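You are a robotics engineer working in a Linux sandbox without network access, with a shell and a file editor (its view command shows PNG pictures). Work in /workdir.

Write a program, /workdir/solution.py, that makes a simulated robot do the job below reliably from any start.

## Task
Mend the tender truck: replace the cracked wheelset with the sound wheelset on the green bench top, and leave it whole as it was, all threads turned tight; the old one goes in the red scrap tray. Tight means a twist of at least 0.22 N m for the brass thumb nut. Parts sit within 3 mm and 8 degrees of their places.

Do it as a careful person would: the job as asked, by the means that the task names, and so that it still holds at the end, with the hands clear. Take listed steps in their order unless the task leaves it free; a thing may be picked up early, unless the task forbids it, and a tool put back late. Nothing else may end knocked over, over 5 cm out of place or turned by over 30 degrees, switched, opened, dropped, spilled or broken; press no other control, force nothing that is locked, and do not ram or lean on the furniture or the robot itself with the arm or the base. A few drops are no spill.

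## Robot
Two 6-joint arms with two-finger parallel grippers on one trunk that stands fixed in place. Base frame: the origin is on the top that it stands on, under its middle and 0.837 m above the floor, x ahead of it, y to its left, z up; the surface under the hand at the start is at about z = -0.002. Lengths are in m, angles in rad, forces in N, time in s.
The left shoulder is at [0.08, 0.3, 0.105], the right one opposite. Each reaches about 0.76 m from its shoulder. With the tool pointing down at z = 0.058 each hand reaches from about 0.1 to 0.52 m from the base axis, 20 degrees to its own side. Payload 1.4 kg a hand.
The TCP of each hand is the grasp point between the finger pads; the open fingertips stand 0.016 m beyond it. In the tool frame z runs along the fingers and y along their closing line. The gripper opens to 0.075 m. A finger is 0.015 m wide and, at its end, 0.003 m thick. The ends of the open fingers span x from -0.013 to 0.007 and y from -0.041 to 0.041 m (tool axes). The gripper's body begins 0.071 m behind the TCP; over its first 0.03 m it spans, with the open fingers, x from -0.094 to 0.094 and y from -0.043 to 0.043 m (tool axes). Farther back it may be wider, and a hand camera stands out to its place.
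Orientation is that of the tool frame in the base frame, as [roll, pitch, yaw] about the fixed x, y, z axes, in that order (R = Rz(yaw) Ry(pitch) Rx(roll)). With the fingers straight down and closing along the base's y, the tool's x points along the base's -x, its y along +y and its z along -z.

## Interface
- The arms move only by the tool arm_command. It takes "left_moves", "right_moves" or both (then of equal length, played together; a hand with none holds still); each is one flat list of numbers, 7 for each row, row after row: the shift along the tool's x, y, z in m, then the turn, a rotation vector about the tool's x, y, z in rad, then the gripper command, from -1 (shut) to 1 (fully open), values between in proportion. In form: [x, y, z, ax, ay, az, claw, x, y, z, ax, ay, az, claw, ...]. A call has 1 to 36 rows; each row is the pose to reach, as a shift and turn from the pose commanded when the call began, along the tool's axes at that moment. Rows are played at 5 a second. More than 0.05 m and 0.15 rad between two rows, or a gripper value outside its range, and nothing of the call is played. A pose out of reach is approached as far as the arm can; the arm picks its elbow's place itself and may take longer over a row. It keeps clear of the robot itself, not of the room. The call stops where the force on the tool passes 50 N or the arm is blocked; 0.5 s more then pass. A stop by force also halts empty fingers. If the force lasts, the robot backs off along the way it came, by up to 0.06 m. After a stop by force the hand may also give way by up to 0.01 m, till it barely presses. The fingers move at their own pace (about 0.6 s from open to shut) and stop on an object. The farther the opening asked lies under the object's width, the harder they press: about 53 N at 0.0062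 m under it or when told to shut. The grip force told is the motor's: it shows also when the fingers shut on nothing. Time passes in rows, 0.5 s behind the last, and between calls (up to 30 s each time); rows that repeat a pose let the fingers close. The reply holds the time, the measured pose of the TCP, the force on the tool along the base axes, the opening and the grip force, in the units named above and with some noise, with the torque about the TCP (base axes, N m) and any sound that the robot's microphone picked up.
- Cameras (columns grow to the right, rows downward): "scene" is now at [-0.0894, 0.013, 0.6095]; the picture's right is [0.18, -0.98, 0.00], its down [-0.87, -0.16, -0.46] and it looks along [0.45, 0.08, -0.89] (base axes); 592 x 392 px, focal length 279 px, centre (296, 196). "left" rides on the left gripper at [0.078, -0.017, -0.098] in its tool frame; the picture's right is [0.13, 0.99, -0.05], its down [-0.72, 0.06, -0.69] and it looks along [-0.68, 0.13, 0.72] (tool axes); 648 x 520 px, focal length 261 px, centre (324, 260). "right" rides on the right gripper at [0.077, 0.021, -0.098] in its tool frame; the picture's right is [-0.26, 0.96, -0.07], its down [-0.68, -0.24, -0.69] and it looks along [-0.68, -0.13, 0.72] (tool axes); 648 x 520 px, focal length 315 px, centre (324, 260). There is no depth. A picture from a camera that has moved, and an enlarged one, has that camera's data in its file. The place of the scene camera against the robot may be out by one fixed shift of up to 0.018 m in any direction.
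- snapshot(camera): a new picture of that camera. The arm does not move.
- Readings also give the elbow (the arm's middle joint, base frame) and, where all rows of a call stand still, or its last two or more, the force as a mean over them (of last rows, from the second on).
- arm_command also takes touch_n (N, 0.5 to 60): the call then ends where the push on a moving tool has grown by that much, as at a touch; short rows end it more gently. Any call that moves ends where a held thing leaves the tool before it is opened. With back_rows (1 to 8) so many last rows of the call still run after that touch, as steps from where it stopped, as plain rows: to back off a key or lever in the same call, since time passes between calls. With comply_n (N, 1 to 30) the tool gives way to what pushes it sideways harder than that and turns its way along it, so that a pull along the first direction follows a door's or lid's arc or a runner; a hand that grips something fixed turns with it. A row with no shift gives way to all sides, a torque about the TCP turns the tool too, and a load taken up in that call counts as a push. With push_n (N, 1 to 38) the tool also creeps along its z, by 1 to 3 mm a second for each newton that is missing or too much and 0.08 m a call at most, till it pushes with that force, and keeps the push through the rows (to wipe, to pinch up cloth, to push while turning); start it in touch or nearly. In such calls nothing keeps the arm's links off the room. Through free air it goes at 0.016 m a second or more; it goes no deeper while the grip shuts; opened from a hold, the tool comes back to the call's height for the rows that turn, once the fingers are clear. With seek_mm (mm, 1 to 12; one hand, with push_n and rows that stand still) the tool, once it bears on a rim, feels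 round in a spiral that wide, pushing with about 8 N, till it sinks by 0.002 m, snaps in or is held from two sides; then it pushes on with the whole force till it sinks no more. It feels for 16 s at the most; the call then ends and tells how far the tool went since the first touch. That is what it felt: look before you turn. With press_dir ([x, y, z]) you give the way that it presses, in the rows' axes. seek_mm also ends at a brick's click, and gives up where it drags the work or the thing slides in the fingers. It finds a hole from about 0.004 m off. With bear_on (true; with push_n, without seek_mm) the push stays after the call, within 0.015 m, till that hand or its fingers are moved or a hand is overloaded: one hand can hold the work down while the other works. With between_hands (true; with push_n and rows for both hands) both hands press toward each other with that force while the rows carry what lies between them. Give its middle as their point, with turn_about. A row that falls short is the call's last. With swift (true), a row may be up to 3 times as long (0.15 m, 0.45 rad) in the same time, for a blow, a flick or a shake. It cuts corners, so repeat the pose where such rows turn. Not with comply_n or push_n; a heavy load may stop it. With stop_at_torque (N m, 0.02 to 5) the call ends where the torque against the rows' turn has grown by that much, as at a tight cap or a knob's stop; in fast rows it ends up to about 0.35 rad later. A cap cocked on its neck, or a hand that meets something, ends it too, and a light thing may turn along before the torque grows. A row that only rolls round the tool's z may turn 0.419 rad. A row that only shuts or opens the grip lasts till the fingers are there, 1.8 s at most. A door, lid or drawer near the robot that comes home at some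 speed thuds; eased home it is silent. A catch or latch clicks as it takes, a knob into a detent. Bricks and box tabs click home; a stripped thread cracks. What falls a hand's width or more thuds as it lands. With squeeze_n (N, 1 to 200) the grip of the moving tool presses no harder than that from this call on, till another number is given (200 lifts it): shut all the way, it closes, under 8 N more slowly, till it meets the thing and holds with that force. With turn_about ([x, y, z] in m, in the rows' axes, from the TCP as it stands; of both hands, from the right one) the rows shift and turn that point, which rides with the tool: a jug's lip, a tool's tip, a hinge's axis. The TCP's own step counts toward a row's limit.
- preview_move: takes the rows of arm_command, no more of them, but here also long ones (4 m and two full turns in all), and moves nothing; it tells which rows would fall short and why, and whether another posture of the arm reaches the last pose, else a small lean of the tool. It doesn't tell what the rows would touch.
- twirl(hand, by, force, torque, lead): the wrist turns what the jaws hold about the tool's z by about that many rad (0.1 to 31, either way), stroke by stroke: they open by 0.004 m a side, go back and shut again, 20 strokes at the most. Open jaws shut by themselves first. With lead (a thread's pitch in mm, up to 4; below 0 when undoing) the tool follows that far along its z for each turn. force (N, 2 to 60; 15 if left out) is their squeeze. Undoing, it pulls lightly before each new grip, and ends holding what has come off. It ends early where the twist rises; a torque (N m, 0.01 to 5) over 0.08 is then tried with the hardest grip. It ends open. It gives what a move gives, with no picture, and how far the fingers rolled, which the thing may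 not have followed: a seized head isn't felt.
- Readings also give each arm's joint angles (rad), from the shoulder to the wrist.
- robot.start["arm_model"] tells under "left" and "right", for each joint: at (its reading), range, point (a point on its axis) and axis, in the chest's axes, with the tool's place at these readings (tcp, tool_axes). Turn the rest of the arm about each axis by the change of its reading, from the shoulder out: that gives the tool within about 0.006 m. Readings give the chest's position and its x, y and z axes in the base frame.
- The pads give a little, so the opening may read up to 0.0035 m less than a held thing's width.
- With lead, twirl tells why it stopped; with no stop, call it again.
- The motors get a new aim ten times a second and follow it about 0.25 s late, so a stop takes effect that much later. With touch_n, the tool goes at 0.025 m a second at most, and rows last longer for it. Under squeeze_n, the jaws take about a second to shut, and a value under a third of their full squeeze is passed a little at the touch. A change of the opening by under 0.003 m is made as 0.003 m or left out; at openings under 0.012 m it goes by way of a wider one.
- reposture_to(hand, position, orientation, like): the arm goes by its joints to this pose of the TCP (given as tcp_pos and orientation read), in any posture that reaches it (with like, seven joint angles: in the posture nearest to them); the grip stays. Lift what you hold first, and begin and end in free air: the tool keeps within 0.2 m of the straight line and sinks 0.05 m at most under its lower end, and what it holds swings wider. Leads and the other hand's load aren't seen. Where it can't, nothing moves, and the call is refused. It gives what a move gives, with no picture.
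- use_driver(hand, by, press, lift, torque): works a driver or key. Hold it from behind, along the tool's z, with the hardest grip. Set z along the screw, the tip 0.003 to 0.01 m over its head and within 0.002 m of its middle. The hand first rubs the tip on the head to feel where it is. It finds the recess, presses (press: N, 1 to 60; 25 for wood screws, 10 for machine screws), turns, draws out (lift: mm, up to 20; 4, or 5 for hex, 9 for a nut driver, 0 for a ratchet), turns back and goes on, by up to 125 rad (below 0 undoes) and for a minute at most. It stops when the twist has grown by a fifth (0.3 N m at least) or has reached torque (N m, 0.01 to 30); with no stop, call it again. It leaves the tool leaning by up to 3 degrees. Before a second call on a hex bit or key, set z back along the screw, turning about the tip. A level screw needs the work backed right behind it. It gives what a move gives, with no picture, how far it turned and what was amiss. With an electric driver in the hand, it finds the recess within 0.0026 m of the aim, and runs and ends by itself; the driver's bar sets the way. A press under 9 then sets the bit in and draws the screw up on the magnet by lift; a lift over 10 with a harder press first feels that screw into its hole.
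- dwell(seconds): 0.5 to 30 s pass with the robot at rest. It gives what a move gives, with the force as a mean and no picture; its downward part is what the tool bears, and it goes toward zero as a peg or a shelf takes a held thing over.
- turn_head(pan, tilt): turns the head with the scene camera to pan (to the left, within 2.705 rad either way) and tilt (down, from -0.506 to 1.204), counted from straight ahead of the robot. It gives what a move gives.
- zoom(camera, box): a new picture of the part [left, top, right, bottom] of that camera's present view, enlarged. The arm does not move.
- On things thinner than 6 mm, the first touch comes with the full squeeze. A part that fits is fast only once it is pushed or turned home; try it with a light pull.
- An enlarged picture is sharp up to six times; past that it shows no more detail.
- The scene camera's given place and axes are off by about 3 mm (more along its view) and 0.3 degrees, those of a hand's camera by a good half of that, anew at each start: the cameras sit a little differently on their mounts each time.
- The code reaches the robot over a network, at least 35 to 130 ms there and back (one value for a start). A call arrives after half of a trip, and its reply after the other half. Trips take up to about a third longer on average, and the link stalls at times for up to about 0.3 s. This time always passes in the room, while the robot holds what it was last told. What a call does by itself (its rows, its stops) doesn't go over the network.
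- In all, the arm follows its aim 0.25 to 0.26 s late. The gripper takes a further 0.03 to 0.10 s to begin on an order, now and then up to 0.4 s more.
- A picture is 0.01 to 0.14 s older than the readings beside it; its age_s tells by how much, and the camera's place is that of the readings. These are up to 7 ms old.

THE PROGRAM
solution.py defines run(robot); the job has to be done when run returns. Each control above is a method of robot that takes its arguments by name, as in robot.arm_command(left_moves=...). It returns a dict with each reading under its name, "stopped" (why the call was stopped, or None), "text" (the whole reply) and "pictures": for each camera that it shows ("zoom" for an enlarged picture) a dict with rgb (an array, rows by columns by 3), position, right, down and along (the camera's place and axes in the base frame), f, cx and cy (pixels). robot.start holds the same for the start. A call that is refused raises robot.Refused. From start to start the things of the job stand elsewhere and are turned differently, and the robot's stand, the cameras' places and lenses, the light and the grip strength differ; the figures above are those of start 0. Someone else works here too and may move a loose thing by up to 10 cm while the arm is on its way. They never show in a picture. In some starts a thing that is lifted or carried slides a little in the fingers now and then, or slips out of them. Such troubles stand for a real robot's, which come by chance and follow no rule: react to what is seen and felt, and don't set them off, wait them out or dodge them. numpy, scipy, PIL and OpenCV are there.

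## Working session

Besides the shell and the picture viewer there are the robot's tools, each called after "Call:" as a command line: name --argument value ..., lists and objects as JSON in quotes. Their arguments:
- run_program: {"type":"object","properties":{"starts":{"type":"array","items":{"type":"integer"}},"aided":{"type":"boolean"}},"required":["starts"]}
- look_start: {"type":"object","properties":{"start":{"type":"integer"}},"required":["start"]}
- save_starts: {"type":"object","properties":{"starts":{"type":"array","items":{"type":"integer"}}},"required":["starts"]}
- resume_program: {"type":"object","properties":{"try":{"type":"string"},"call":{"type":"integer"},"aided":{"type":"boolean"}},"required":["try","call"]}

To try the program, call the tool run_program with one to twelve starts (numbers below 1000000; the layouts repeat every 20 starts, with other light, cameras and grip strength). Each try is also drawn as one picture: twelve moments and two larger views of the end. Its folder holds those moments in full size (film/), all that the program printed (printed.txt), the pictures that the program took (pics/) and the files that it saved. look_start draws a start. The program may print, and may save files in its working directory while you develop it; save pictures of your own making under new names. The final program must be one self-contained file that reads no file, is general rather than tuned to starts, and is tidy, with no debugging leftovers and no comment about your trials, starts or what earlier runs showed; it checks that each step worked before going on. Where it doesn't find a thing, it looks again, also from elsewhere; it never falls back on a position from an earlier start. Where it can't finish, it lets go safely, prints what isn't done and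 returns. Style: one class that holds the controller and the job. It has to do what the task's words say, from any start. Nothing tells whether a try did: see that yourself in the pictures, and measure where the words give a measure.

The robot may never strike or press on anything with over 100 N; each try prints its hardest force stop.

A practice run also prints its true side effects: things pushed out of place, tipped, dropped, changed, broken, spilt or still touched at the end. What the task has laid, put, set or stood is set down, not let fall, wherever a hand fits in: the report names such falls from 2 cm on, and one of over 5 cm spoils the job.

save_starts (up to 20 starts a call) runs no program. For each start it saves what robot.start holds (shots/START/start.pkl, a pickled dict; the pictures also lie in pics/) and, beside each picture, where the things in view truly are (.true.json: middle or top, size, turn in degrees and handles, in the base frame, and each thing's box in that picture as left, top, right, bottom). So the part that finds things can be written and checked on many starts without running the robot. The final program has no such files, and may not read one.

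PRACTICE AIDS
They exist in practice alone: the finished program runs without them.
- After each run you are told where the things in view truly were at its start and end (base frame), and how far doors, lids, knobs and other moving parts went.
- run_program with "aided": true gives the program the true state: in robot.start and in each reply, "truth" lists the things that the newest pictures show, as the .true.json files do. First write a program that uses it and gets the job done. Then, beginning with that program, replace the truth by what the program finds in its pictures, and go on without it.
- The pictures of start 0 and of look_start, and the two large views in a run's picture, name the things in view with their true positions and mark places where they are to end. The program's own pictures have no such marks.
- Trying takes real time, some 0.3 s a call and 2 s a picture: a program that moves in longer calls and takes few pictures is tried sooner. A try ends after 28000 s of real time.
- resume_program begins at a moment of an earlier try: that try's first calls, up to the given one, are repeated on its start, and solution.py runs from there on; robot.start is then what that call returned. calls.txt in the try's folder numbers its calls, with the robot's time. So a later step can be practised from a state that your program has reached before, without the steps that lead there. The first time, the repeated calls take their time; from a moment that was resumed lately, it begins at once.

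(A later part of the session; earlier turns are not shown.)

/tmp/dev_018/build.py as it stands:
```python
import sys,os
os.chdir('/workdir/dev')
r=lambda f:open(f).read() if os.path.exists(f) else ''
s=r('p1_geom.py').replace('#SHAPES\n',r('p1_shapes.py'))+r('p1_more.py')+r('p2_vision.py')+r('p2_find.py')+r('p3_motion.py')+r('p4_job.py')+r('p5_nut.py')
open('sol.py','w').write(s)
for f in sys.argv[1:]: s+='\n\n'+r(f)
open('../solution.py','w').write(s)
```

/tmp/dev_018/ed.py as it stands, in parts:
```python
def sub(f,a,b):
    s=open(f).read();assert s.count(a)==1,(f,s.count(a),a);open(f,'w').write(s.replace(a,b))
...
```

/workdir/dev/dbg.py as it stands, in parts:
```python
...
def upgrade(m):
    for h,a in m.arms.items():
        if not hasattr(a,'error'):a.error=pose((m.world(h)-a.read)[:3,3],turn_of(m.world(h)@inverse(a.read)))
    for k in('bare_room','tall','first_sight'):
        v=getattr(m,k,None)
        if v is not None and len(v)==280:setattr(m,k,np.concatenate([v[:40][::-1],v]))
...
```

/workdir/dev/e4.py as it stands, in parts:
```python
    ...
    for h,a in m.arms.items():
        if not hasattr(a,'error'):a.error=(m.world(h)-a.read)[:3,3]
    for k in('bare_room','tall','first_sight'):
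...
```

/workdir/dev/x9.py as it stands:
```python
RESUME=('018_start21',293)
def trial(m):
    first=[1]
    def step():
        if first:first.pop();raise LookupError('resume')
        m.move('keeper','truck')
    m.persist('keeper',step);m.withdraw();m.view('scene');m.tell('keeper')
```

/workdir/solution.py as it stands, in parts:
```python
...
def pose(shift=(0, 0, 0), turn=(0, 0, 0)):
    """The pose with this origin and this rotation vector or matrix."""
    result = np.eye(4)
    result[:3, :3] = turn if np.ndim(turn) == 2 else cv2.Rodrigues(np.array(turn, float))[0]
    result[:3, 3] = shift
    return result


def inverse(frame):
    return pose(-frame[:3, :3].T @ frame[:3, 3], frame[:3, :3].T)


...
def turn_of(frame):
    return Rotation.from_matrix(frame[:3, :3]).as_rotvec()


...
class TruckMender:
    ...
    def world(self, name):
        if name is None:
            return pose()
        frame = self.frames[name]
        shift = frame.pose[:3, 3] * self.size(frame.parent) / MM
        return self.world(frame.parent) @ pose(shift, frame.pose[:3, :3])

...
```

```bash
cd /workdir/dev && cat p2_find.py
```

```text
    # ------------------------------------------------------------ finding things

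    def set_up_head(self, pan, tilt):
        """Aim the head at the bench, and place its camera by the robot's own base plates."""
        self.note(self.robot.turn_head(pan=pan, tilt=tilt))
        self.lenses["scene"] = self.robot.snapshot(camera="scene")["pictures"]["scene"]
        self.place("scene camera", camera_pose(self.lenses["scene"]), None, doubt(11, 0.3))
        self.balance(self.view("scene"))
        views = [self.view("scene", (0.06, side * 0.3, 0), 0.32) for side in SIDES]
        for view in views:
            red, green, blue = np.moveaxis(view.image, 2, 0)
            greenness = cv2.GaussianBlur((green - red) / (green + red + blue + 30), (0, 0), 0.7)
            view.image = np.dstack([600 * greenness.clip(0, np.percentile(greenness, 65))] * 3)
        before = self.belief()
        if self.fit(views, ["plates"])["plates"] < 0.5:
            self.adopt(before)

    def bench_height(self):
        return self.world("bench")[2, 3]

    def from_above(self, view, height=0.0):
        """A view's colours, laid on the bench grid at this height over the bench."""
        points = BENCH_GRID + (self.bench_height() + height) * UP
        pixels = project(view.picture, carry(inverse(self.world(view.eye)), points))
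        return cv2.remap(view.image, pixels.astype(np.float32), None, cv2.INTER_LINEAR)

    def points_at(self, view, pixels, height):
        """The points at this height that a view shows in these pixels."""
        camera = self.world(view.eye)
        rays = rays_through(view.picture, pixels) @ camera[:3, :3].T
        return camera[:3, 3] + rays * (height - camera[2, 3]) / rays[..., 2:].clip(None, -0.01)

    def find_truck(self):
        """Find the truck in its jig: a wooden oblong on the green that bears out the model."""
        top = colour_masks(self.from_above(self.view("scene"), 0.02))
        offsets = np.stack(np.meshgrid(*[np.arange(-64, 65) * CELL] * 2, indexing="ij"), axis=-1)
        headings, scores = np.arange(-180, 0, 5) * DEG, []
        for heading in headings:
            beyond = (np.abs(offsets @ pose(turn=heading * UP)[:2, :2]) - (0.115, 0.055)).max(2)
            inner, ring = beyond < 0, (beyond > 0.005) & (beyond < 0.025)
            scores.append(cv2.filter2D(np.float32(top.warm & ~top.red), -1, inner / inner.sum())
                          + cv2.filter2D(np.float32(top.green), -1, 0.6 * ring / ring.sum()))
        best, headings = np.max(scores, axis=0), headings[np.argmax(scores, axis=0)]
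        before = self.belief()
        for _ in range(5):
            cell = np.unravel_index(best.argmax(), best.shape)
            best[np.linalg.norm(BENCH_GRID - BENCH_GRID[cell], axis=2) < 0.02] = 0
            self.place("jig", pose(BENCH_GRID[cell], headings[cell] * UP), "bench",
                       doubt((8, 8, 0.3), (0, 0, 3)))
            for name in ASSEMBLY:
                self.seat(name)
            close = self.view("scene", self.spot("truck", (0, 0, -20))[:3, 3], 0.3)
            shares = self.fit([close], ["jig", *ASSEMBLY])
            if min(shares["jig"], shares["keeper"]) > 0.7:
                return self.pick_out_cracked(close)
            self.adopt(before)
        return False

    def redness(self, view, name):
        """How red the reddest quarter of a wheelset's visible treads is."""
        rim = spokes(np.array([0, 1, 0]), 22.5, 40)
        treads = np.vstack([rim + (0, side * 37, 0) for side in SIDES])
        seen = view.image[self.pixels_of(view, carry(self.world(name), treads * self.size(name)))] + 4
        return np.percentile([1, *seen[:, 0] / seen[:, 1]], 75)

    def pixels_of(self, view, points):
        """The rows and columns at which the view shows these points, as far as it does."""
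        local = carry(inverse(self.world(view.eye)), points[~self.hidden(view, points)])
        pixels = np.round(project(view.picture, local)).astype(int)[:, ::-1]
        return tuple(pixels[((pixels >= 0) & (pixels < view.image.shape[:2])).all(1)].T)

    def pick_out_cracked(self, view):
        """The cracked wheelset is the one with red bands."""
        lead = self.redness(view, "cracked") - self.redness(view, "sound")
        if lead < 0:
            for table in (self.frames, self.seats):
                table["cracked"], table["sound"] = table["sound"], table["cracked"]
        self.seats["spare"] = self.seats["cracked"]
        return abs(lead) > 0.5

    def find_tray(self):
        """Find the red tray; its frame lies on its floor, with y along its length."""
        red = np.uint8(colour_masks(self.from_above(self.view("scene"), 0.015)).red)
        red = cv2.morphologyEx(red, cv2.MORPH_OPEN, np.ones((5, 5), np.uint8))
        patches = cv2.findContours(red, cv2.RETR_EXTERNAL, cv2.CHAIN_APPROX_SIMPLE)[0]
        patch = max(patches, key=cv2.contourArea, default=None)
        if patch is None or cv2.contourArea(patch) * CELL**2 < 0.008:
            return False
        corners = cv2.boxPoints(cv2.minAreaRect(patch))[:, ::-1] * CELL + BENCH_GRID[0, 0, :2]
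        across, along = sorted(np.diff(corners[:3], axis=0), key=np.linalg.norm)
        self.tray_size = np.linalg.norm([across, along], axis=1)
        self.place("tray", pose((*corners.mean(0), 0.004), np.arctan2(*across[::-1]) * UP), "bench",
                   doubt(0, 0))
        return True

    def explained(self, view):
        """Which cells of the bench grid the view shows known things in front of."""
        coarse = BENCH_GRID[2::4, 2::4] + self.bench_height() * UP
        known = self.hidden(view, coarse.reshape(-1, 3)).reshape(coarse.shape[:2])
        return grown(np.kron(known, np.ones((4, 4))), 0.01)

    def survey(self):
        """Map where the bench is bare, and where something large stands on it that may be tall."""
        view = self.view("scene")
        floor = colour_masks(self.from_above(view))
        plates = (np.abs(BENCH_GRID[..., :2]) < (0.12, 0.42)).all(2)
        low = density(floor.green | floor.red | plates | self.explained(view), 0.005) > 0.5
        self.bare_room, self.tall = room_within(floor.green), grown(~grown(low, 0.045), 0.045)

    def strange_wood(self):
        """The cells of the bench grid with unexplained wood on them, amid the green."""
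        view = self.view("scene")
        self.first_sight = self.from_above(view)
        floor = colour_masks(self.first_sight)
        return (floor.warm & ~self.explained(view) & ~grown(floor.red, 0.012)
                & (density(floor.green, 0.07) > 0.2))

    def newcomers(self, near):
        """The cells of the bench grid with something on them that is new, or near this point."""
        floor = self.from_above(self.view("scene"))
        changed = np.abs(cv2.GaussianBlur(floor - self.first_sight, (0, 0), 1)).max(2) > 22
        nearby = np.linalg.norm((BENCH_GRID - near)[..., :2], axis=2) < 0.1
        return (changed | nearby) & ~colour_masks(floor).green

    def guesses(self, name, view, mask, middle, tumbled):
        """Poses near a point at which a part would explain many edges in the mask, the best first."""
        maps, back = edge_maps(view.image, mask), inverse(self.world(view.eye))
        centres = np.float32(5 * np.argwhere((mask & ~colour_masks(view.image).green)[::5, ::5])[:, ::-1])
        guesses = []
        for heading in np.linspace(0, 2 * np.pi, 1501 if tumbled else 75, endpoint=False):
            roll = self.random.normal(0, self.random.choice((0.1, 0.4, 1.5)))
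            pitch, height = self.random.uniform(-0.85, 0.85) ** 3, 0.08 * self.random.random() ** 2
            turn = Rotation.from_euler("xyz", (tumbled * roll, tumbled * pitch, heading)).as_matrix()
            guess = pose((*middle[:2], self.bench_height() + tumbled * height)) @ self.resting(name, turn)
            self.place(name, guess, None, doubt(0, 0))
            samples = self.outline(view, [name], alone=True)
            spots = self.points_at(view, centres, guess[2, 3])
            near = np.linalg.norm(spots - guess[:3, 3], axis=1) < 0.075
            if len(samples.points) > 12 and near.any():
                some = self.random.permutation(len(samples.points))[:90]
                template = samples.pixels[some] - project(view.picture, carry(back, guess[:3, 3]))
                support = edge_support(maps, centres[near, None] + np.float32(template),
                                       samples.normals[some], samples.weights[some], 3)
                guesses.append((support.max() * stoutness(template), pose(spots[near][support.argmax()], turn)))
        return [guess for _, guess in sorted(guesses, key=itemgetter(0), reverse=True)]

    def likeness(self, name, view, mask):
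        """Fit a part to a view, and tell how well it shows there within the mask."""
        share = self.fit([view], [name])[name]
        shown, whole = (self.outline(view, [name], alone) for alone in (False, True))
        if len(shown.points) < 12:
            return 0.0
        if name in WHEELSETS and (self.redness(view, name) > 1.7) != (name == "cracked"):
            return 0.0
        columns, rows = np.int32(shown.pixels).T
        return share * stoutness(shown.pixels) * min(1, 1.2 * mask[rows, columns].sum() / len(whole.points))

    def unclaimed(self, name, view, suspects):
        """The pixels that show these cells of the bench grid, less those on the edges of other things."""
        pixels = np.moveaxis(np.indices(view.image.shape[:2])[::-1], 0, -1)
        mask = np.uint8(suspects[grid_cells(self.points_at(view, pixels, self.bench_height()))])
        known = self.outline(view, self.things(name))
        halves = known.normals[:, ::-1] * [-0.5, 0.5] * known.lengths[:, None]
        strokes = np.stack([known.pixels - halves, known.pixels + halves], axis=1)
        return cv2.polylines(mask, list(np.int32(strokes + 0.5)), False, 0, 3) > 0

    def hunt(self, name, view, middle, suspects, tumbled):
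        """Look for a part near a point, lying level or anyhow; give the best likeness and its pose."""
        mask = self.unclaimed(name, view, suspects)
        play = doubt((4, 4, 8), 6) if tumbled else doubt((3, 3, 2.5), (1, 1, 3))
        before = self.belief()

        def assess(guess):
            for _ in range(2):
                self.place(name, guess, None, play)
                share, guess = self.likeness(name, view, mask), self.world(name)
                self.adopt(before)
            return share, guess

        tried = []
        for guess in self.guesses(name, view, mask, middle, tumbled):
            rivals = sum(np.linalg.norm((guess - other)[:2, 3]) < 0.012 for other in tried)
            if rivals < 4 and len(tried) < (16 if tumbled else 3):
                tried.append(guess)
        best = max([(0.0, None), *map(assess, tried)], key=itemgetter(0))
        for _ in range(16 if tumbled and best[0] > 0.45 else 0):
            ray = unit((best[1] - self.world(view.eye))[:3, 3])
            guess = pose(self.random.normal(0, 0.02) * ray) @ best[1] @ pose(turn=self.random.normal(0, 0.12, 3))
            best = max(best, assess(guess), key=itemgetter(0))
        self.adopt(before)
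        return best

    def find(self, name, near, suspects, tumbled):
        """Search these cells of the bench grid for a part, from the head and then from the hands."""
        self.place(name, pose(near - UP), None, doubt(0, 0))
        eye, middles = self.world("scene camera")[:3, 3], []
        scores = density(suspects, 0.012 if name == "nut" else 0.04)
        while scores.max() > 0.2:
            cell = BENCH_GRID[np.unravel_index(scores.argmax(), scores.shape)]
            scores[np.linalg.norm(BENCH_GRID - cell, axis=2) < 0.06] = 0
            middles.append(cell + 0.05 * (eye - cell))
        middles.sort(key=lambda middle: np.linalg.norm(middle - near))
        best = (0.55, None)
        for camera, middle in [*product(["scene"], middles[:12]), *product(HANDS, [near])]:
            if camera in HANDS and not self.peer(camera, middle):
                continue
            view, region = self.view(camera, middle, 0.28), grown(suspects, 0.1 if camera in HANDS else 0.015)
            best = max(best, *[self.hunt(name, view, middle, region, anyhow) for anyhow in {False, tumbled}],
                       key=itemgetter(0))
            if best[0] > (0.65 if name in WHEELSETS else 0.82):
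                break
        if best[1] is None:
            return False
        sunk = self.bench_height() + (self.resting(name, best[1][:3, :3]) - best[1])[2, 3]
        ray = eye - best[1][:3, 3]
        self.place(name, pose(max(sunk, 0) * ray / ray[2]) @ best[1], None, FOUND_PLAY)
        return True
```

```bash
cd /workdir/dev && cat p3_motion.py
```

```text
    # ------------------------------------------------------------ moving
    # A target is a pose that the hand is truly to have; an aim is one in terms of its readings.

    def note(self, reply):
        self.reading = reply
        for hand in HANDS:
            self.follow(hand, self.read_pose(hand))
        return reply

    def aim_for(self, hand, target):
        true, read = self.world(hand), self.arms[hand].read
        return pose((target + read - true)[:3, 3], (read @ inverse(true) @ target)[:3, :3])

    def reachable(self, hand, aim):
        """The aim, leaned as little as it takes to reach it, and the joints' angles there."""
        chain = self.arms[hand].chain
        axis = unit(np.cross(aim[:3, 3] - chain.points[0], UP))
        for lean in np.r_[0:6, 6:20:2, 20:70:4, -5:-30:-5] * DEG:
            leaned = pose(aim[:3, 3], (pose(turn=lean * axis) @ aim)[:3, :3])
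            angles = joint_angles(chain, leaned)
            if angles is not None:
                return leaned, angles
        raise RuntimeError(f"the {hand} hand cannot reach its next place")

    def moves(self, hand, rows):
        """Rows of an aim and a claw value each, in the form that the robot takes."""
        steps = [(inverse(self.arms[hand].aim) @ aim, claw) for aim, claw in rows]
        return {hand + "_moves": [round(float(value), 7) for step, claw in steps
                                  for value in (*step[:3, 3], *turn_of(step), claw)]}

    def command(self, hand, rows, **options):
        """Play these rows; tell whether the hand went all the way."""
        arm = self.arms[hand]
        for first in range(0, len(rows), 36):
            batch = rows[first:first + 36]
            reply = self.note(self.robot.arm_command(**self.moves(hand, batch), **options))
            arm.aim, arm.claw = batch[-1]
            if reply["stopped"] or "out of reach" in reply["text"]:
                arm.aim = arm.read
                if self.held(hand) and "left the tool" in reply["text"]:
                    raise LookupError(f"the {self.held(hand)[0]} has slipped out of the fingers")
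                return False
        return True

    def play(self, hand, aims, stride=0.012):
        """Move through these aims in straight lines."""
        arm, rows = self.arms[hand], []
        for start, end in zip([arm.aim, *aims], aims):
            count = 1 + int(max(np.linalg.norm((end - start)[:3, 3]) / stride,
                                angle_between(start, end) / 0.12))
            rows += [(between(start, end, (k + 1) / count), arm.claw) for k in range(count)]
        return self.command(hand, rows)

    def rise(self, hand, height, stride=0.006):
        self.play(hand, [self.reachable(hand, raised(self.arms[hand].aim, height))[0]], stride)

    def glide(self, hand, target):
        self.play(hand, [self.reachable(hand, self.aim_for(hand, target))[0]])

    def settle(self, hand, target):
        """Come to rest at the target, with a fading wiggle that frees the joints of their friction."""
        arm = self.arms[hand]
        aim, angles = self.reachable(hand, pose(arm.trim) @ self.aim_for(hand, target))
        wiggle = [forward(arm.chain, angles + 2.6 * (-0.8) ** k * DEAD_BANDS)[0] for k in range(7)]
        self.play(hand, [aim, *wiggle, aim])
        arm.trim = (0.4 * arm.trim + 0.6 * (aim - arm.read)[:3, 3]).clip(-2.5 * MM, 2.5 * MM)

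    def clearances(self, hand, aims):
        """How high above what stands on the bench the hand and its load are at each aim."""
        ground = np.float32(self.bench_height() + LOW_THINGS * (self.bare_room == 0))
        for name in self.things():
            points = self.rim_points(name)
            np.maximum.at(ground, grid_cells(points), points[:, 2])
        ground = cv2.dilate(ground, disc(0.015))
        true, read = self.world(hand), self.arms[hand].read
        load = [self.rim_points(name) for name in self.held(hand)]
        gripper = carry(true, [FINGERTIP * UP, *finger_points(0.06), *gripper_underside(0.06)])
        points = np.vstack([*load, gripper]) - true[:3, 3]
        paths = [points @ (aim @ inverse(read))[:3, :3].T + (aim + true - read)[:3, 3] for aim in aims]
        return np.array([(path[:, 2] - ground[grid_cells(path)]).min() for path in paths])

    def route(self, hand, target):
        """Aims that lead to the target over what is in the way: well above it, or low with a part in hand."""
        arm, laden = self.arms[hand], self.held(hand)
        (start, first), (end, last) = (self.reachable(hand, aim)
                                       for aim in (arm.aim, self.aim_for(hand, target)))
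        count = 2 + int(max(np.abs(last - first).max() / 0.1, np.linalg.norm((end - start)[:2, 3]) / 0.014))
        direct = [pose(point, forward(arm.chain, angles)[0][:3, :3]) for point, angles
                  in zip(np.linspace(start[:3, 3], end[:3, 3], count), np.linspace(first, last, count))]
        heights = np.linspace(start[2, 3], end[2, 3], count)
        margin, lowest = (0.014, heights.min()) if laden else (0.03, heights.clip(0.11))
        aims, lifts = direct, 0
        for _ in range(3 if laden else 1):
            needed = heights + lifts - self.clearances(hand, aims) + margin
            needed = np.minimum(np.maximum.accumulate(needed), np.maximum.accumulate(needed[::-1])[::-1])
            lifts = np.maximum(needed, lowest) - heights
            aims = [self.reachable(hand, raised(aim, lift))[0] for aim, lift in zip(direct, lifts)]
        return [*aims, end]

    def travel(self, hand, target):
        if not self.play(hand, self.route(hand, target), 0.02):
            raise LookupError(f"the {hand} hand was held up on its way")

    def clear_of_robot(self, hand, angles):
        """Whether the arm can go to these joint angles, and round about there, without meeting the robot."""
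        arm = self.arms[hand]
        now = np.array(self.reading[hand + "_joint angles"])[arm.chain.used]
        aims = [forward(arm.chain, step)[0] for step in np.linspace(now, angles, 4)]
        rows = [(aim, 1) for aim in aims + [pose(shift) @ aims[-1] for shift in spokes(UP, 0.008, 5)]]
        return "would meet" not in self.robot.preview_move(**self.moves(hand, rows))["text"]

    def pinch(self, hand, squeeze=200):
        self.command(hand, [(self.arms[hand].aim, -1)], squeeze_n=squeeze)

    def release(self, hand):
        for name in self.held(hand):
            self.place(name, self.world(name), None, FOUND_PLAY)
        gap = self.reading[hand + "_finger_gap"] + JAW_ROOM + 0.0015
        self.command(hand, [(self.arms[hand].aim, claw_for(gap))], squeeze_n=200)

    def withdraw(self):
        """Take the hands to their resting places, high up before their shoulders."""
        for hand, arm in self.arms.items():
            rest = grip_pose((0.27, 1.06 * arm.chain.points[0, 1], 0.165), 0, 8 * DEG)
            if np.linalg.norm((rest - self.world(hand))[:3, 3]) > 0.02:
                self.travel(hand, rest)

    def peer(self, hand, point):
        """Hold a hand's camera over a point, if the arm gets there."""
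        x, y, _ = point - self.arms[hand].chain.points[0]
        vantage = grip_pose((*point[:2], self.bench_height() + 0.115), np.arctan2(y, x))
        if np.isinf(strain(self.arms[hand].chain, vantage)):
            return False
        self.withdraw()
        self.arms[hand].claw = 1.0
        self.travel(hand, vantage)
        return True
```

```bash
cd /workdir/dev && cat p4_job.py
```

```text
    # ------------------------------------------------------------ choosing grips and places

    def width(self, name, grip):
        """How wide a part is between the fingers in this grip."""
        return HANDLING[name].widths[np.abs(grip[:3, 1]).argmax()] * self.size(name)

    def level_pose(self, name):
        """A part's pose without the turn that its round shape leaves free."""
        frame = self.world(name)
        if name == "keeper":
            return frame
        axis = frame[:3, 2 if name == "nut" else 1]
        level = unit(np.cross(axis, UP))
        if name != "nut":
            return pose(frame[:3, 3], np.c_[level, axis, np.cross(level, axis)])
        if abs(axis[2]) < 0.95:
            return pose(frame[:3, 3], np.c_[np.cross(level, axis), level, axis])
        return pose(frame[:3, 3], (np.pi * (axis[2] < 0), 0, 0))

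    def workable(self, hand, name, target, width):
        """Whether a hand can work up and down at a part, round this width, clear of other things."""
        body, fingers = (carry(target, points(width + JAW_ROOM)) for points in (gripper_underside, finger_points))
        cells = grid_cells(body)
        ground = np.select([self.tall[cells], self.bare_room[cells] == 0], [0.11, LOW_THINGS], 0.004)
        if min((body[:, 2] - ground).min(), fingers[:, 2].min() + 0.004) < self.bench_height():
            return False
        aim = self.aim_for(hand, target)
        for rise in (HANDLING[name].lift * self.size(name) + 0.003, -0.004):
            angles = joint_angles(self.arms[hand].chain, raised(aim, rise), 0.06)
            if angles is None:
                return False
        if self.covered(body, name, 6).any() or self.covered(fingers, name, 0.3).any():
            return False
        return self.clear_of_robot(hand, angles)

    def parking_places(self, name):
        """Free frames on the bench for a part; the cheap ones have a short, bare lane to the truck."""
        spots, turns = BENCH_GRID[::6, ::6].reshape(-1, 3), np.arange(0, 360, 30) * DEG
        spots = spots[(np.linalg.norm(spots, axis=1) > 0.12) & (np.abs(spots[:, 1]) < 0.12 + spots[:, 0])]
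        truck = self.relative("truck", "bench")
        poses = np.array([pose(turn=(heading_of(truck) + turn) * UP) for turn in turns])
        spines = spots[:, None, None] + [carry(frame, HANDLING[name].spine) * self.size(name) for frame in poses]
        lanes = truck[:3, 3] * (1, 1, 0) - spots
        room = np.array([self.bare_room[grid_cells(spines + share * lanes[:, None, None])].min(2)
                         for share in np.linspace(0, 1, 16)])
        costs = (np.linalg.norm(lanes, axis=1)[:, None] * (8 + 30 * (room < 0.03).mean(0))
                 + 80 * (0.06 - room[0]).clip(0) + 15 * (0.16 - spots[:, :1]).clip(0))
        if name == "nut":
            frames, rivals = self.parking_places("keeper")
            lane = np.linspace(truck[:2, 3], frames[rivals.argmin(), :2, 3], 16)
            costs += 80 * (0.12 - cKDTree(lane).query(spots[:, None, :2])[0]).clip(0)
        else:
            costs += np.sin(turns) ** 2
        free = room[0] > 0.036
        return (np.array([pose(spot) for spot in spots])[:, None] @ poses)[free], costs[free]

    def places(self, name, where):
        """The frames on which a part may be put in the truck, the tray or on the bench, with costs."""
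        if where == "bench":
            return self.parking_places(name)
        if where == "tray":
            turns = np.arange(0, 360, 30) * DEG
            return np.array([pose(turn=turn * UP) for turn in turns]), 2 * np.sin(turns) ** 2
        seat, turns = np.multiply(self.seats[name], self.size(name)), HANDLING[name].turns
        return np.array([pose(seat, turn * DEG * UP) for turn in turns]), np.zeros(len(turns))

    def lie(self, name, where, grip):
        """How a part is put on its place: upright, or as nearly so as this grip allows."""
        if where == "truck":
            return pose()
        lean = max(np.arccos(-grip[2, 2].clip(-1, 1)) - max(TILTS) * DEG, 0)
        return self.resting(name, pose(turn=lean * unit(np.cross(UP, grip[:3, 2])))[:3, :3])

    def choose(self, name, where, grips):
        """The cheapest plan for these grips (cost, hand, pose on the part) that works, or None."""
        frames, costs = self.places(name, where)
        options = []
        for cost, hand, grip in grips:
            places = frames @ self.lie(name, where, grip)
            totals = cost + costs + strain(self.arms[hand].chain, self.world(where) @ places @ grip)
            options += [(totals[k], hand, grip, places[k]) for k in np.argsort(totals)[:1000] if totals[k] < np.inf]
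        for _, hand, grip, place in sorted(options, key=itemgetter(0))[:4000]:
            if self.workable(hand, name, self.world(where) @ place @ grip, self.width(name, grip)):
                return SimpleNamespace(name=name, where=where, place=place, hand=hand, grip=grip)
        return None

    def possible_grips(self, name, rise=0.0):
        """The cost, the hand and its pose on the part for each grip that can be taken now."""
        source, grips = self.level_pose(name), []
        if self.frames[name].parent in HANDS:
            return [(0, self.frames[name].parent, inverse(self.frames[name].pose))]
        for hand, hold, tilt in product(HANDS, HANDLING[name].holds, np.multiply(TILTS, DEG)):
            hold = pose(hold[:3, 3] * self.size(name), hold[:3, :3])
            grip = hold @ grip_pose((rise + 5 * MM * abs(np.sin(tilt))) * UP, 0, tilt)
            cost = (strain(self.arms[hand].chain, source @ grip) + 4 * np.arccos(-grip[2, 2].clip(-1, 1))
                    + 60 * abs(hold[0, 3]) + self.random.random() * max(self.setbacks - 1, 0))
            if ((source @ hold)[2, 2] > 0.5 and cost < np.inf
                    and self.workable(hand, name, source @ grip, self.width(name, grip))):
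                grips.append((cost, hand, grip))
        return sorted(grips, key=itemgetter(0))

    def plan(self, name, where):
        """Choose a hand, a grip and a place; on the bench, if no grip serves all the way."""
        grips = self.possible_grips(name)
        upright = [(cost, hand, grip) for cost, hand, grip in grips if grip[2, 2] < -0.75]
        return self.choose(name, where, upright) or self.choose(name, "bench", grips)

    # ------------------------------------------------------------ handling parts

    def look(self, hand, where):
        """Fit the truck or a loose part, and what the hand holds, to new pictures of two cameras."""
        root = "jig" if "jig" in self.lineage(where) else where
        names = [name for name in self.frames if name in SHAPES and {root, hand} & set(self.lineage(name))]
        views = [self.view("scene", self.spot(where)[:3, 3] - 0.01 * UP, 0.27), self.view(hand)]
        for name in names:
            self.unsettle(name, 1)
        before = self.belief()
        shares = self.fit(views, names)
        doubtful = [[name] for name in names if name in HANDLING and shares[name] < 0.62]
        for group, order in product([names, *doubtful], (views, views[::-1])):
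            if all(shares[name] > 0.62 for name in group if name in HANDLING):
                continue
            best = self.belief()
            if group is names:
                self.adopt(before)
                self.loosen(hand, doubt(3, 0.9))
            for name in group:
                self.unsettle(name, 1 if group is names else 4)
            anew = {**shares, **self.fit(order, group)}
            if sum(anew.values()) > sum(shares.values()):
                shares = anew
            else:
                self.adopt(best)
        if max(shares.values()) < 0.5:
            self.adopt(before)
        self.anchor(hand, root)
        return shares

    def anchor(self, hand, seen):
        """Note a hand's error at the fixed jig; one far from that means that a loose part has moved."""
        arm, seeming = self.arms[hand], self.world(hand)
        if seen == "jig":
            arm.error = pose((seeming - arm.read)[:3, 3], turn_of(seeming @ inverse(arm.read)))
        usual = pose((arm.read + arm.error)[:3, 3], turn_of(arm.error @ arm.read))
        if differ(seeming, usual, 16, 7):
            for name in {hand, seen} - set(self.held(hand)):
                self.place(name, usual @ inverse(seeming) @ self.world(name), None, FOUND_PLAY)

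    def watch(self, hand, name, where=None):
        """Look, and make sure that a part still is where it is taken to be."""
        frame = self.frames[name]
        if frame.parent == hand and not self.grips(hand, name, inverse(frame.pose)):
            raise LookupError(f"the {name} is not between the fingers")
        where = where or ("truck" if frame.parent == "truck" else name)
        shares = self.look(hand, where)
        if shares[name] < 0.5 or shares[where] < 0.4:
            raise LookupError(f"the {name} is not where it was")

    def grips(self, hand, name, grip):
        return -0.006 < self.reading[hand + "_finger_gap"] - self.width(name, grip) < 0.003

    def approach(self, hand, name, grip):
        """Bring the open fingers round a part, looking on the way."""
        planned = self.level_pose(name) @ grip
        self.arms[hand].claw = claw_for(self.width(name, grip) + JAW_ROOM)
        for go, distance in ((self.travel, 0.04), (self.glide, 0.02)):
            go(hand, backed(self.level_pose(name) @ grip, distance))
            self.watch(hand, name)
            if differ(self.level_pose(name) @ grip, planned, 12, 12):
                raise LookupError(f"the {name} lies otherwise than it seemed")
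        self.centre(hand, name, grip)

    def centre(self, hand, name, grip):
        for tolerance in (1.6, 1.6, 3, 4):
            self.settle(hand, self.level_pose(name) @ grip)
            self.watch(hand, name)
            if np.linalg.norm((self.level_pose(name) @ grip - self.world(hand))[:3, 3]) < tolerance * MM:
                return
        raise LookupError(f"the fingers do not get round the {name}")

    def pick(self, plan):
        """Take hold of the part and lift it out of its place."""
        name, hand = plan.name, plan.hand
        self.approach(hand, name, plan.grip)
        self.pinch(hand)
        if not self.grips(hand, name, plan.grip):
            raise LookupError(f"the fingers missed the {name}")
        where = "truck" if self.frames[name].parent == "truck" else name
        start, height = self.arms[hand].aim, self.relative(name, "truck")[2, 3]
        self.place(name, inverse(plan.grip), hand, HELD_PLAY)
        if where == "truck":
            self.rise(hand, 0.008, 0.003)
            self.watch(hand, name, where)
            if self.relative(name, "truck")[2, 3] < height + 2 * MM:
                self.play(hand, [start], 0.002)
                self.release(hand)
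                raise LookupError(f"the {name} does not come off the truck")
        self.play(hand, [raised(start, HANDLING[name].lift * self.size(name) + 0.003)], 0.003)
        self.watch(hand, name, where)

    def hand_for(self, plan):
        """The hand's pose that brings the part to its place, as it now sits in the fingers."""
        return self.world(plan.where) @ plan.place @ inverse(self.frames[plan.name].pose)

    def over_tray(self, hand):
        """Whether the tray still lies all round the middle that it had."""
        ring = carry(self.world("tray"), spokes(UP, 0.42, 48) * (*self.tray_size, 0))
        green = np.hstack([colour_masks(view.image).green[self.pixels_of(view, ring)]
                           for view in (self.view("scene"), self.view(hand))])
        return green.sum() <= 0.1 * len(green)

    def touch_down(self, hand):
        """Lower the hand until what it holds is borne by something; tell whether it is."""
        arm = self.arms[hand]
        while self.world(hand)[2, 3] > self.bench_height():
            height = arm.read[2, 3]
            self.rise(hand, -0.003)
            if height - arm.read[2, 3] < 1.2 * MM and (arm.read - arm.aim)[2, 3] > 4 * MM:
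                return self.play(hand, [arm.read])
        return False

    def set_down(self, plan):
        self.travel(plan.hand, raised(self.hand_for(plan), 0.035 if plan.where == "tray" else 0.014))
        self.look(plan.hand, plan.name)
        if plan.where == "tray" and not self.over_tray(plan.hand):
            raise LookupError("the tray is not where it was")
        self.glide(plan.hand, raised(self.hand_for(plan), 0.004))
        if not self.touch_down(plan.hand):
            raise LookupError(f"the {plan.name} met nothing to stand on")

    def insert(self, plan):
        """Feel the part into its seat on the truck, looking after every step."""
        name, hand, arm = plan.name, plan.hand, self.arms[plan.hand]
        hover = HANDLING[name].lift * self.size(name)
        heights = np.arange(HANDLING[name].clear + 10, HANDLING[name].lift, -10) * self.size(name)
        for go, height in zip((self.travel, self.glide, self.glide), heights):
            go(hand, raised(self.hand_for(plan), height))
            self.watch(hand, name, "truck")
        for attempt in range(12):
            stray = np.r_[self.random.normal(0, 0.2 * MM * min(attempt // 2, 4), 2), hover]
            for _ in range(3):
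                self.settle(hand, pose(stray) @ self.hand_for(plan))
                self.watch(hand, name, "truck")
                miss = (self.world("truck") @ plan.place - self.world(name))[:3, 3] + stray
                if np.linalg.norm(miss[:2]) < 0.6 * MM:
                    break
            height, sunk = hover, np.inf
            while sunk > 4 * MM:
                self.rise(hand, (arm.read - arm.aim)[2, 3] - min(height + 0.004, 0.01), 0.002)
                self.watch(hand, name, "truck")
                sunk = height - (self.world(name) - self.world("truck") @ plan.place)[2, 3]
                height -= sunk
                if height < 1.5 * MM:
                    self.play(hand, [arm.read])
                    return
            hover = height + 0.003
        raise LookupError(f"the {name} does not go into its seat")

    def let_go(self, plan):
        self.release(plan.hand)
        if plan.where == "truck":
            self.seat(plan.name)
        elif plan.where == "bench":
            self.place(plan.name, plan.place, "bench", HANDLING[plan.name].play)
        else:
            self.seats.pop(plan.name, None)
        self.play(plan.hand, [self.reachable(plan.hand, backed(self.arms[plan.hand].aim, 0.025))[0]], 0.006)
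        self.watch(plan.hand, plan.name)

    def draw_clear(self, name):
        """Press the fingertips on a part that no grip gets round, and draw it toward free room."""
        points = self.rim_points(name)
        top = np.r_[points[:, :2].mean(0), points[:, 2].max()]
        shift = max(spokes(UP, 0.05, 16), key=lambda way: sum(
            self.bare_room[grid_cells(points + share * way)].clip(0, 0.015).sum() for share in (0.4, 0.7, 1)))
        options = []
        for hand, heading, tilt in product(HANDS, range(0, 360, 20), (0, 16, -16)):
            target = grip_pose(top, heading * DEG, tilt * DEG)
            options.append((strain(self.arms[hand].chain, target) + abs(tilt) / 8, hand, target))
        for cost, hand, target in sorted(options, key=itemgetter(0)):
            if cost < np.inf and all(self.workable(hand, name, end, 0) for end in (target, pose(shift) @ target)):
                break
        else:
            return
        arm = self.arms[hand]
        arm.claw = claw_for(JAW_ROOM)
        self.travel(hand, raised(target, 0.03))
        self.watch(hand, name)
        self.glide(hand, raised(target, 0.004))
        if self.touch_down(hand):
            rows = [(pose(share * shift) @ arm.aim, arm.claw) for share in np.linspace(-0.4, 1, 30).clip(0)]
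            self.command(hand, rows, push_n=5)
            self.place(name, pose(shift) @ self.world(name), None, FOUND_PLAY)
            arm.aim = arm.read
        self.rise(hand, 0.03)

    def put_aside(self):
        """Set down on the bench what a hand still holds, and open the fingers."""
        for hand, arm in self.arms.items():
            if self.held(hand) and self.reading[hand + "_finger_gap"] > 0.003:
                self.move(self.held(hand)[0], "bench")
            elif arm.claw == -1:
                self.release(hand)

    def showing(self, name):
        """What share of a part the head's camera sees where it is taken to be."""
        before = self.belief()
        self.unsettle(name, 2 if self.frames[name].parent == "truck" else 0.5)
        share = self.fit([self.view("scene", self.world(name)[:3, 3], 0.27)], [name])[name]
        self.adopt(before)
        return share

    def shows(self, name):
        return self.showing(name) > (0.6 if name in WHEELSETS else 0.7)

    def orient(self, name, last):
        """Settle which way round a found part lies: the nut by its collar, the keeper nearly as it was."""
        def merit(frame):
            self.place(name, frame, None, FOUND_PLAY)
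            if name == "nut":
                return self.showing(name) - 0.11 * frame[2, 2]
            return 4 * (frame[2, 2] > 0) - angle_between(frame, last)

        middle = KEEPER_THICKNESS / 2 if name == "keeper" else (COLLAR_HEIGHT + NUT_HEIGHT) / 2
        alike = [backed(self.spot(name, middle * UP, turn), middle * self.size(name))
                 for turn in np.pi * np.eye(4, 3)]
        self.place(name, max(alike, key=merit), None, FOUND_PLAY)

    def regain(self, name):
        """Find a part again, with the hands empty and out of the way."""
        self.put_aside()
        self.withdraw()
        before, last = self.belief(), self.world(name)
        if name in self.seats:
            self.seat(name)
            if self.shows(name):
                return
            self.adopt(before)
        if self.setbacks % 3 and self.shows(name):
            return
        if not self.find(name, last[:3, 3], self.newcomers(last[:3, 3]), tumbled=True):
            raise RuntimeError(f"the {name} is nowhere to be seen")
        if name not in WHEELSETS:
            self.orient(name, last)

    def move(self, name, where):
        """Bring a part to the bench, the tray or its seat, by way of the bench if need be."""
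        reached = self.frames[name].parent
        for _ in range(4):
            if reached == where:
                return
            if reached not in HANDS:
                self.withdraw()
                self.survey()
            plan = self.plan(name, where)
            if not plan:
                if reached in (None, "bench"):
                    self.draw_clear(name)
                raise LookupError(f"no hand could move the {name} from where it was")
            if reached not in HANDS:
                self.pick(plan)
            (self.insert if plan.where == "truck" else self.set_down)(plan)
            self.let_go(plan)
            reached = plan.where
        raise RuntimeError(f"the {name} cannot be brought to the {where}")
```

```bash
cd /workdir/dev && cat p5_nut.py; cat sm.py b.sh ed.py
```

```text
    # ------------------------------------------------------------ turning the nut
    # A way of 1 tightens, and one of -1 undoes.

    def nut_height(self):
        return self.frames["nut"].pose[2, 3] / MM

    def nut_grip(self, hand, way):
        """The grip on the nut at the start of a stroke, tilted as far as the arm's reach asks."""
        chain, nut = self.arms[hand].chain, self.level_pose("nut")
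        x, y, _ = nut[:3, 3] - chain.points[0]
        tips = HANDLING["nut"].holds[0][:3, 3] * self.size("nut")
        for tilt in np.arange(0, 8, 0.5) * DEG:
            midway = grip_pose(tips, np.arctan2(y, x), tilt)
            if joint_angles(chain, raised(self.aim_for(hand, nut @ midway), 0.003)) is not None:
                break
        return midway @ pose(turn=-way * STROKE / 2 * UP)

    def reach_for_nut(self, way):
        """Bring the hand that is better placed for it round the nut."""
        def cost(hand):
            grip = self.nut_grip(hand, 0)
            return strain(self.arms[hand].chain, self.level_pose("nut") @ grip) + 30 * np.hypot(*grip[:2, 2])

        hand = min(HANDS, key=cost)
        self.withdraw()
        self.approach(hand, "nut", self.nut_grip(hand, way))
        return hand

    def stroke(self, hand, way, angle=STROKE, step=0.4, **options):
        """Take the nut, roll the wrist, let go and roll back; tell whether the twist ended the roll."""
        arm, start = self.arms[hand], self.arms[hand].aim
        lead = PITCH / (2 * np.pi)
        self.command(hand, [(start @ pose(lead * MM * roll * UP, roll * UP), -1)
                            for roll in way * np.linspace(0, angle, 1 + round(angle / step))],
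                     squeeze_n=200, **options)
        stiff = "torque" in (self.reading["stopped"] or "")
        rolled, claw = turn_of(inverse(start) @ arm.aim)[2], claw_for(NUT_WIDTH * self.size("nut") + JAW_ROOM)
        self.command(hand, [(start @ pose(turn=roll * UP), claw)
                            for roll in np.linspace(rolled, 0, 2 + int(abs(rolled) / 0.41))])
        self.seats["nut"] = (0, 0, max(self.nut_height() - lead * rolled, KEEPER_THICKNESS))
        self.centre(hand, "nut", self.nut_grip(hand, way))
        self.seats["nut"] = (0, 0, self.nut_height())
        return stiff

    def undo_nut(self):
        """Turn the nut back until it climbs no more."""
        hand, heights = self.reach_for_nut(-1), [0, 0, 0]
        for _ in range(36):
            self.stroke(hand, -1)
            heights.append(self.nut_height())
            if KEEPER_THICKNESS + 3 * PITCH < heights[-1] < heights[-4] + 0.4 * PITCH:
                return
        raise RuntimeError("the nut does not come undone")

    def tighten_nut(self):
        hand = self.reach_for_nut(1)
        for _ in range(36):
            near = self.nut_height() < KEEPER_THICKNESS + 1.3 * PITCH
            if self.stroke(hand, 1, step=0.1 if near else 0.4, stop_at_torque=0.18) and near:
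                if any(self.stroke(hand, 1, 0.875, 0.025, stop_at_torque=twist) for twist in (0.4, 0.33, 0.28)):
                    return
        raise RuntimeError("the nut does not come tight")

    # ------------------------------------------------------------ the job

    def prepare(self):
        """Place the cameras, and find the truck, the tray and the spare wheelset."""
        self.withdraw()
        for hand in HANDS:
            view = self.view(hand)
            self.fit([view], [hand])
            self.balance(view)
        before = self.belief()
        for pan, tilt in ((0.0, 1.1), (0.3, 1.0), (-0.3, 1.0)):
            self.adopt(before)
            self.set_up_head(pan, tilt)
            if (self.find_truck() and self.find_tray()
                    and self.find("spare", self.world("cracked")[:3, 3], self.strange_wood(), tumbled=False)):
                break
        else:
            raise RuntimeError("the truck, the tray and the sound wheelset are not all to be seen")
        for hand in HANDS:
            if self.peer(hand, self.world("nut")[:3, 3]):
                self.look(hand, "truck")

    def take_nut_off(self):
        if self.frames["nut"].parent == "truck":
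            self.undo_nut()
        self.move("nut", "bench")

    def scrap(self):
        """Lay the cracked wheelset in the tray, unless it has been laid there and still is."""
        self.withdraw()
        if not self.find_tray():
            raise RuntimeError("the scrap tray is nowhere to be seen")
        if not self.shows("cracked"):
            raise LookupError("the cracked wheelset is not where it was")
        points = carry(inverse(self.world("tray")), self.rim_points("cracked"))
        if "cracked" in self.seats or (np.abs(points[:, :2]) > self.tray_size / 2 + 0.004).any():
            self.move("cracked", "tray")

    def put_nut_on(self):
        self.move("nut", "truck")
        self.tighten_nut()

    def centre_wheelsets(self):
        """Pinch a wheelset that has crept along its axle back to the middle of the truck."""
        for name in ("spare", "sound") * 2:
            offset = self.frames[name].pose[1, 3] * self.scale
            if abs(offset) > 1.6 * MM:
                self.withdraw()
                for _, hand, grip in self.possible_grips(name, 0.006)[:1]:
                    self.approach(hand, name, pose((0, -offset, 0)) @ grip)
                    self.pinch(hand, 10)
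                    self.let_go(SimpleNamespace(name=name, hand=hand, where="truck"))

    def inspect(self):
        """With the hands clear, see that every part is in its place."""
        self.scrap()
        self.withdraw()
        for name in ("nut", "keeper", "spare", "sound"):
            self.seat(name)
            if not self.shows(name):
                raise RuntimeError(f"the {name} does not show in its seat")

    def persist(self, name, step):
        """Do a step with a part; where something is not as expected, find the part and start over."""
        for self.setbacks in range(12):
            try:
                if self.setbacks and name:
                    self.regain(name)
                return step()
            except LookupError as trouble:
                print(f"Looking again: {trouble}.")
        raise RuntimeError(f"there is no getting on with the {name}")

    def give_up(self):
        """Set down what is held, on a free place or else right there, and take the hands away."""
        troubles = (LookupError, RuntimeError, self.robot.Refused)
        with suppress(*troubles):
            self.put_aside()
        for hand in filter(self.held, HANDS):
            with suppress(*troubles):
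                self.touch_down(hand)
            self.release(hand)
        with suppress(*troubles):
            self.withdraw()

    def mend(self):
        steps = [("find the truck, the tray and the sound wheelset", None, self.prepare),
                 ("take the thumb nut off", "nut", self.take_nut_off),
                 ("take the keeper plate off", "keeper", lambda: self.move("keeper", "bench")),
                 ("scrap the cracked wheelset", "cracked", self.scrap),
                 ("fit the sound wheelset", "spare", lambda: self.move("spare", "truck")),
                 ("put the keeper plate back", "keeper", lambda: self.move("keeper", "truck")),
                 ("put the nut on and tighten it", "nut", self.put_nut_on),
                 ("centre the wheelsets", "spare", self.centre_wheelsets),
                 ("check the work", "cracked", self.inspect)]
        try:
            while steps:
                self.persist(*steps[0][1:])
                steps.pop(0)
            print("The truck is mended, and the cracked wheelset lies in the scrap tray.")
        except (RuntimeError, self.robot.Refused) as trouble:
            self.give_up()
            print(f"Stopped: {trouble}. Not done: {'; '.join(step[0] for step in steps)}.")


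def run(robot):
    TruckMender(robot).mend()
# summary of a run: python3 sm.py 016 [start]
import sys,glob,re,numpy as np
for d in sorted(glob.glob('/workdir/runs/%s*'%sys.argv[1]),key=lambda d:int(d.split('start')[-1])):
    L=open(d+'/out.txt').read().split('\n');out=[d.split('_')[-1]];force=0;last=None;n=0;cur=None;lo={}
    for l in L:
        w=l.split()
        if w and w[0].isdigit():
            n=int(w[0]);m=re.search(r'gap ([\d.]+) ([\d.]+)',l)
            if m:
                force=float(m[2])
                if force<5:last=None
            for key,t in(('left the tool','LEFT'),('heard:','HEARD'),('out of reach','REACH'),('would meet','MEET'),('blocked','BLOCK'),('force on','FORCE'),('REFUSED','REFUSED')):
                if re.search(key,l):out.append('%s@%d'%(t,n))
        elif l.startswith('STEP'):out.append('|%s%s@%d'%(w[1][:3],'>'+w[2][:2] if len(w)>2 else '',n))
        elif l.startswith('TROUBLE') and 'injected' not in l:out.append('TROUBLE@%d(%s)'%(n,' '.join(w[4:8])))
        elif l.startswith('DROP'):out.append('DROP')
        elif l.startswith('REGAINED'):out.append('->'+w[1])
        elif re.match(r'\w+Error|Refused',l):out.append('FAIL@%d %s'%(n,l[:70]))
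        elif l.startswith('real'):out.append(l)
        elif len(w)>3 and w[1]=='in' and w[2] in('left','right') and force>5:
            v=np.array([float(x) for x in re.findall(r'-?[\d.]+',l.split('hand')[0])])
            if last is not None and np.linalg.norm((v-last)[:3])>1.5:out.append('slide@%d%s'%(n,np.round(v-last,1).tolist()))
            last=v
    print(' '.join(out).replace(', ',','))
#!/bin/bash
# brief log: b.sh RUN [from-pattern] [width]
cat /workdir/runs/$1*/out.txt | awk -v p="${2:-.}" '$0~p{f=1} f' | grep -vE " in (left|right) |SAVED" | sed 's/arm_c //; s/, / /g; s/^ *//; s/scene+//; s/ s=.*//; s/ q \[[^]]*\] */ /; s/squeeze_n/sq/; s/stop_at_torque/T/; s/ Tz [^ ]*//; s/ in truck//' | cut -c1-${3:-150}
def sub(f,a,b):
    s=open(f).read();assert s.count(a)==1,(f,s.count(a),a);open(f,'w').write(s.replace(a,b))
def method(f,name,new,indent='    '):
    import re
    s=open(f).read();i=s.index('\n'+indent+'def %s('%name)+1
    m=re.compile(r'\n\n+ {0,%d}\S'%len(indent)).search(s,i);j=m.start()+1 if m else len(s)
    open(f,'w').write(s[:i]+new.strip('\n')+'\n'+s[j:] if new else s[:i]+s[j:].lstrip('\n'))
```

```bash
cd /workdir/dev && python3 - <<'E'
from ed import *
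sub('dbg.py',"a.error=(m.world(h)-a.read)[:3,3]","a.error=pose((m.world(h)-a.read)[:3,3],turn_of(m.world(h)@inverse(a.read)))")
E
python3 build.py dbg.py x9.py && python3 -c "import ast;ast.parse(open('/workdir/solution.py').read())" && sed -n 68,90p p1_shapes.py
```

```text
    """Points of the fingers' slides and of the camera that come near to what lies below."""
    slides = [(x, y, -55) for x in np.linspace(-94, 7, 9) for y in np.linspace(-1, 1, 9) * (gap / MM / 2 + 26)]
    camera = [(x, y, -80) for x in (60, 80, 105) for y in (-40, -20, 0, 20, 40)]
    return np.array(slides + camera) * MM


def finger_points(gap):
    """Points of the fingers' tips, with the room that they sweep in closing, and of their backs."""
    tips = [(x, y, z) for x, z in ((6, 16), (0, 16), (-6, 16), (-12, 8)) for y in (-4, 3)]
    backs = [(x, 7 + 17 * k, -55 * k) for k in np.linspace(0, 1, 7) for x in (9, -21 - 43 * k)]
    return np.array([(x, side * (gap / MM / 2 + y), z) for x, y, z in tips + backs for side in SIDES]) * MM


def holds(points, turn=(0, 0, 0), step=180):
    """Places on a part for the fingertips; the fingers come down their z and close along their y."""
    return [pose(point, np.multiply(turn, DEG)) @ pose(turn=heading * DEG * UP)
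            for point in points for heading in range(0, 360, step)]


# For each part: its holds, its widths along its axes there, the turns with which it fits its seat,
# how far it has to go straight up from there, at what height it is clear of the truck, the room it
# takes up, and how surely it is laid down.
WHEELSET_HANDLING = SimpleNamespace(
```

Call:
resume_program --try "018_start21" --call 293 --aided true

```text
start 21: the program ran to its end; ended at 537 s after 91 calls; force stops 0; side effects: none; picture: runs/022_start21/film.png
truly, at the start (base frame, m): sound wheelset middle [0.285, 0.011, 0.046], turned -92.0 degrees; sound wheelset middle [0.177, -0.231, 0.024], turned -71.0 degrees; maple keeper plate middle [0.283, -0.043, 0.055], turned -92.0 degrees; brass thumb nut middle [0.283, -0.043, 0.067], turned -92.0 degrees; cracked wheelset middle [0.281, -0.096, 0.046], turned -92.0 degrees; red scrap tray top [0.294, 0.16, -0.001], turned -93.0 degrees; tender truck leaflet middle [0.499, -0.14, 0.122], turned -93.0 degrees; round smokebox front middle [0.288, -0.427, 0.016], turned -80.0 degrees; red scrap tray middle [0.294, 0.16, 0.008], turned -93.0 degrees; notched wheelset holder middle [0.178, -0.231, 0.012], turned -71.0 degrees; walnut tender truck middle [0.283, -0.043, 0.036], turned -92.0 degrees; brass bell middle [0.161, -0.466, 0.02], turned -92.0 degrees; tall oak dome middle [0.159, -0.517, 0.024], turned -92.0 degrees; long dowel-hole holder middle [0.158, -0.539, 0.003], turned -92.0 degrees; red headlamp middle [0.157, -0.568, 0.019], turned -2.0 degrees; banded locomotive boiler middle [0.284, -0.655, 0.047], turned -92.0 degrees
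truly, at the end (base frame, m): sound wheelset middle [0.285, 0.01, 0.046], turned -92.0 degrees; sound wheelset middle [0.283, -0.096, 0.046], turned -92.0 degrees; maple keeper plate middle [0.284, -0.043, 0.055], turned -92.0 degrees; brass thumb nut middle [0.159, -0.036, 0.003], turned 151.0 degrees; cracked wheelset middle [0.293, 0.156, 0.024], turned -94.0 degrees; red scrap tray top [0.294, 0.16, -0.001], turned -93.0 degrees; notched wheelset holder middle [0.178, -0.231, 0.012], turned -71.0 degrees; round smokebox front middle [0.288, -0.427, 0.016], turned -80.0 degrees; red scrap tray middle [0.294, 0.16, 0.008], turned -93.0 degrees; brass bell middle [0.161, -0.466, 0.02], turned -92.0 degrees; tall oak dome middle [0.159, -0.517, 0.024], turned -92.0 degrees; tender truck leaflet middle [0.499, -0.14, 0.122], turned -93.0 degrees; long dowel-hole holder middle [0.158, -0.539, 0.003], turned -92.0 degrees; walnut tender truck middle [0.284, -0.043, 0.036], turned -92.0 degrees; banded locomotive boiler middle [0.284, -0.655, 0.047], turned -92.0 degrees
```

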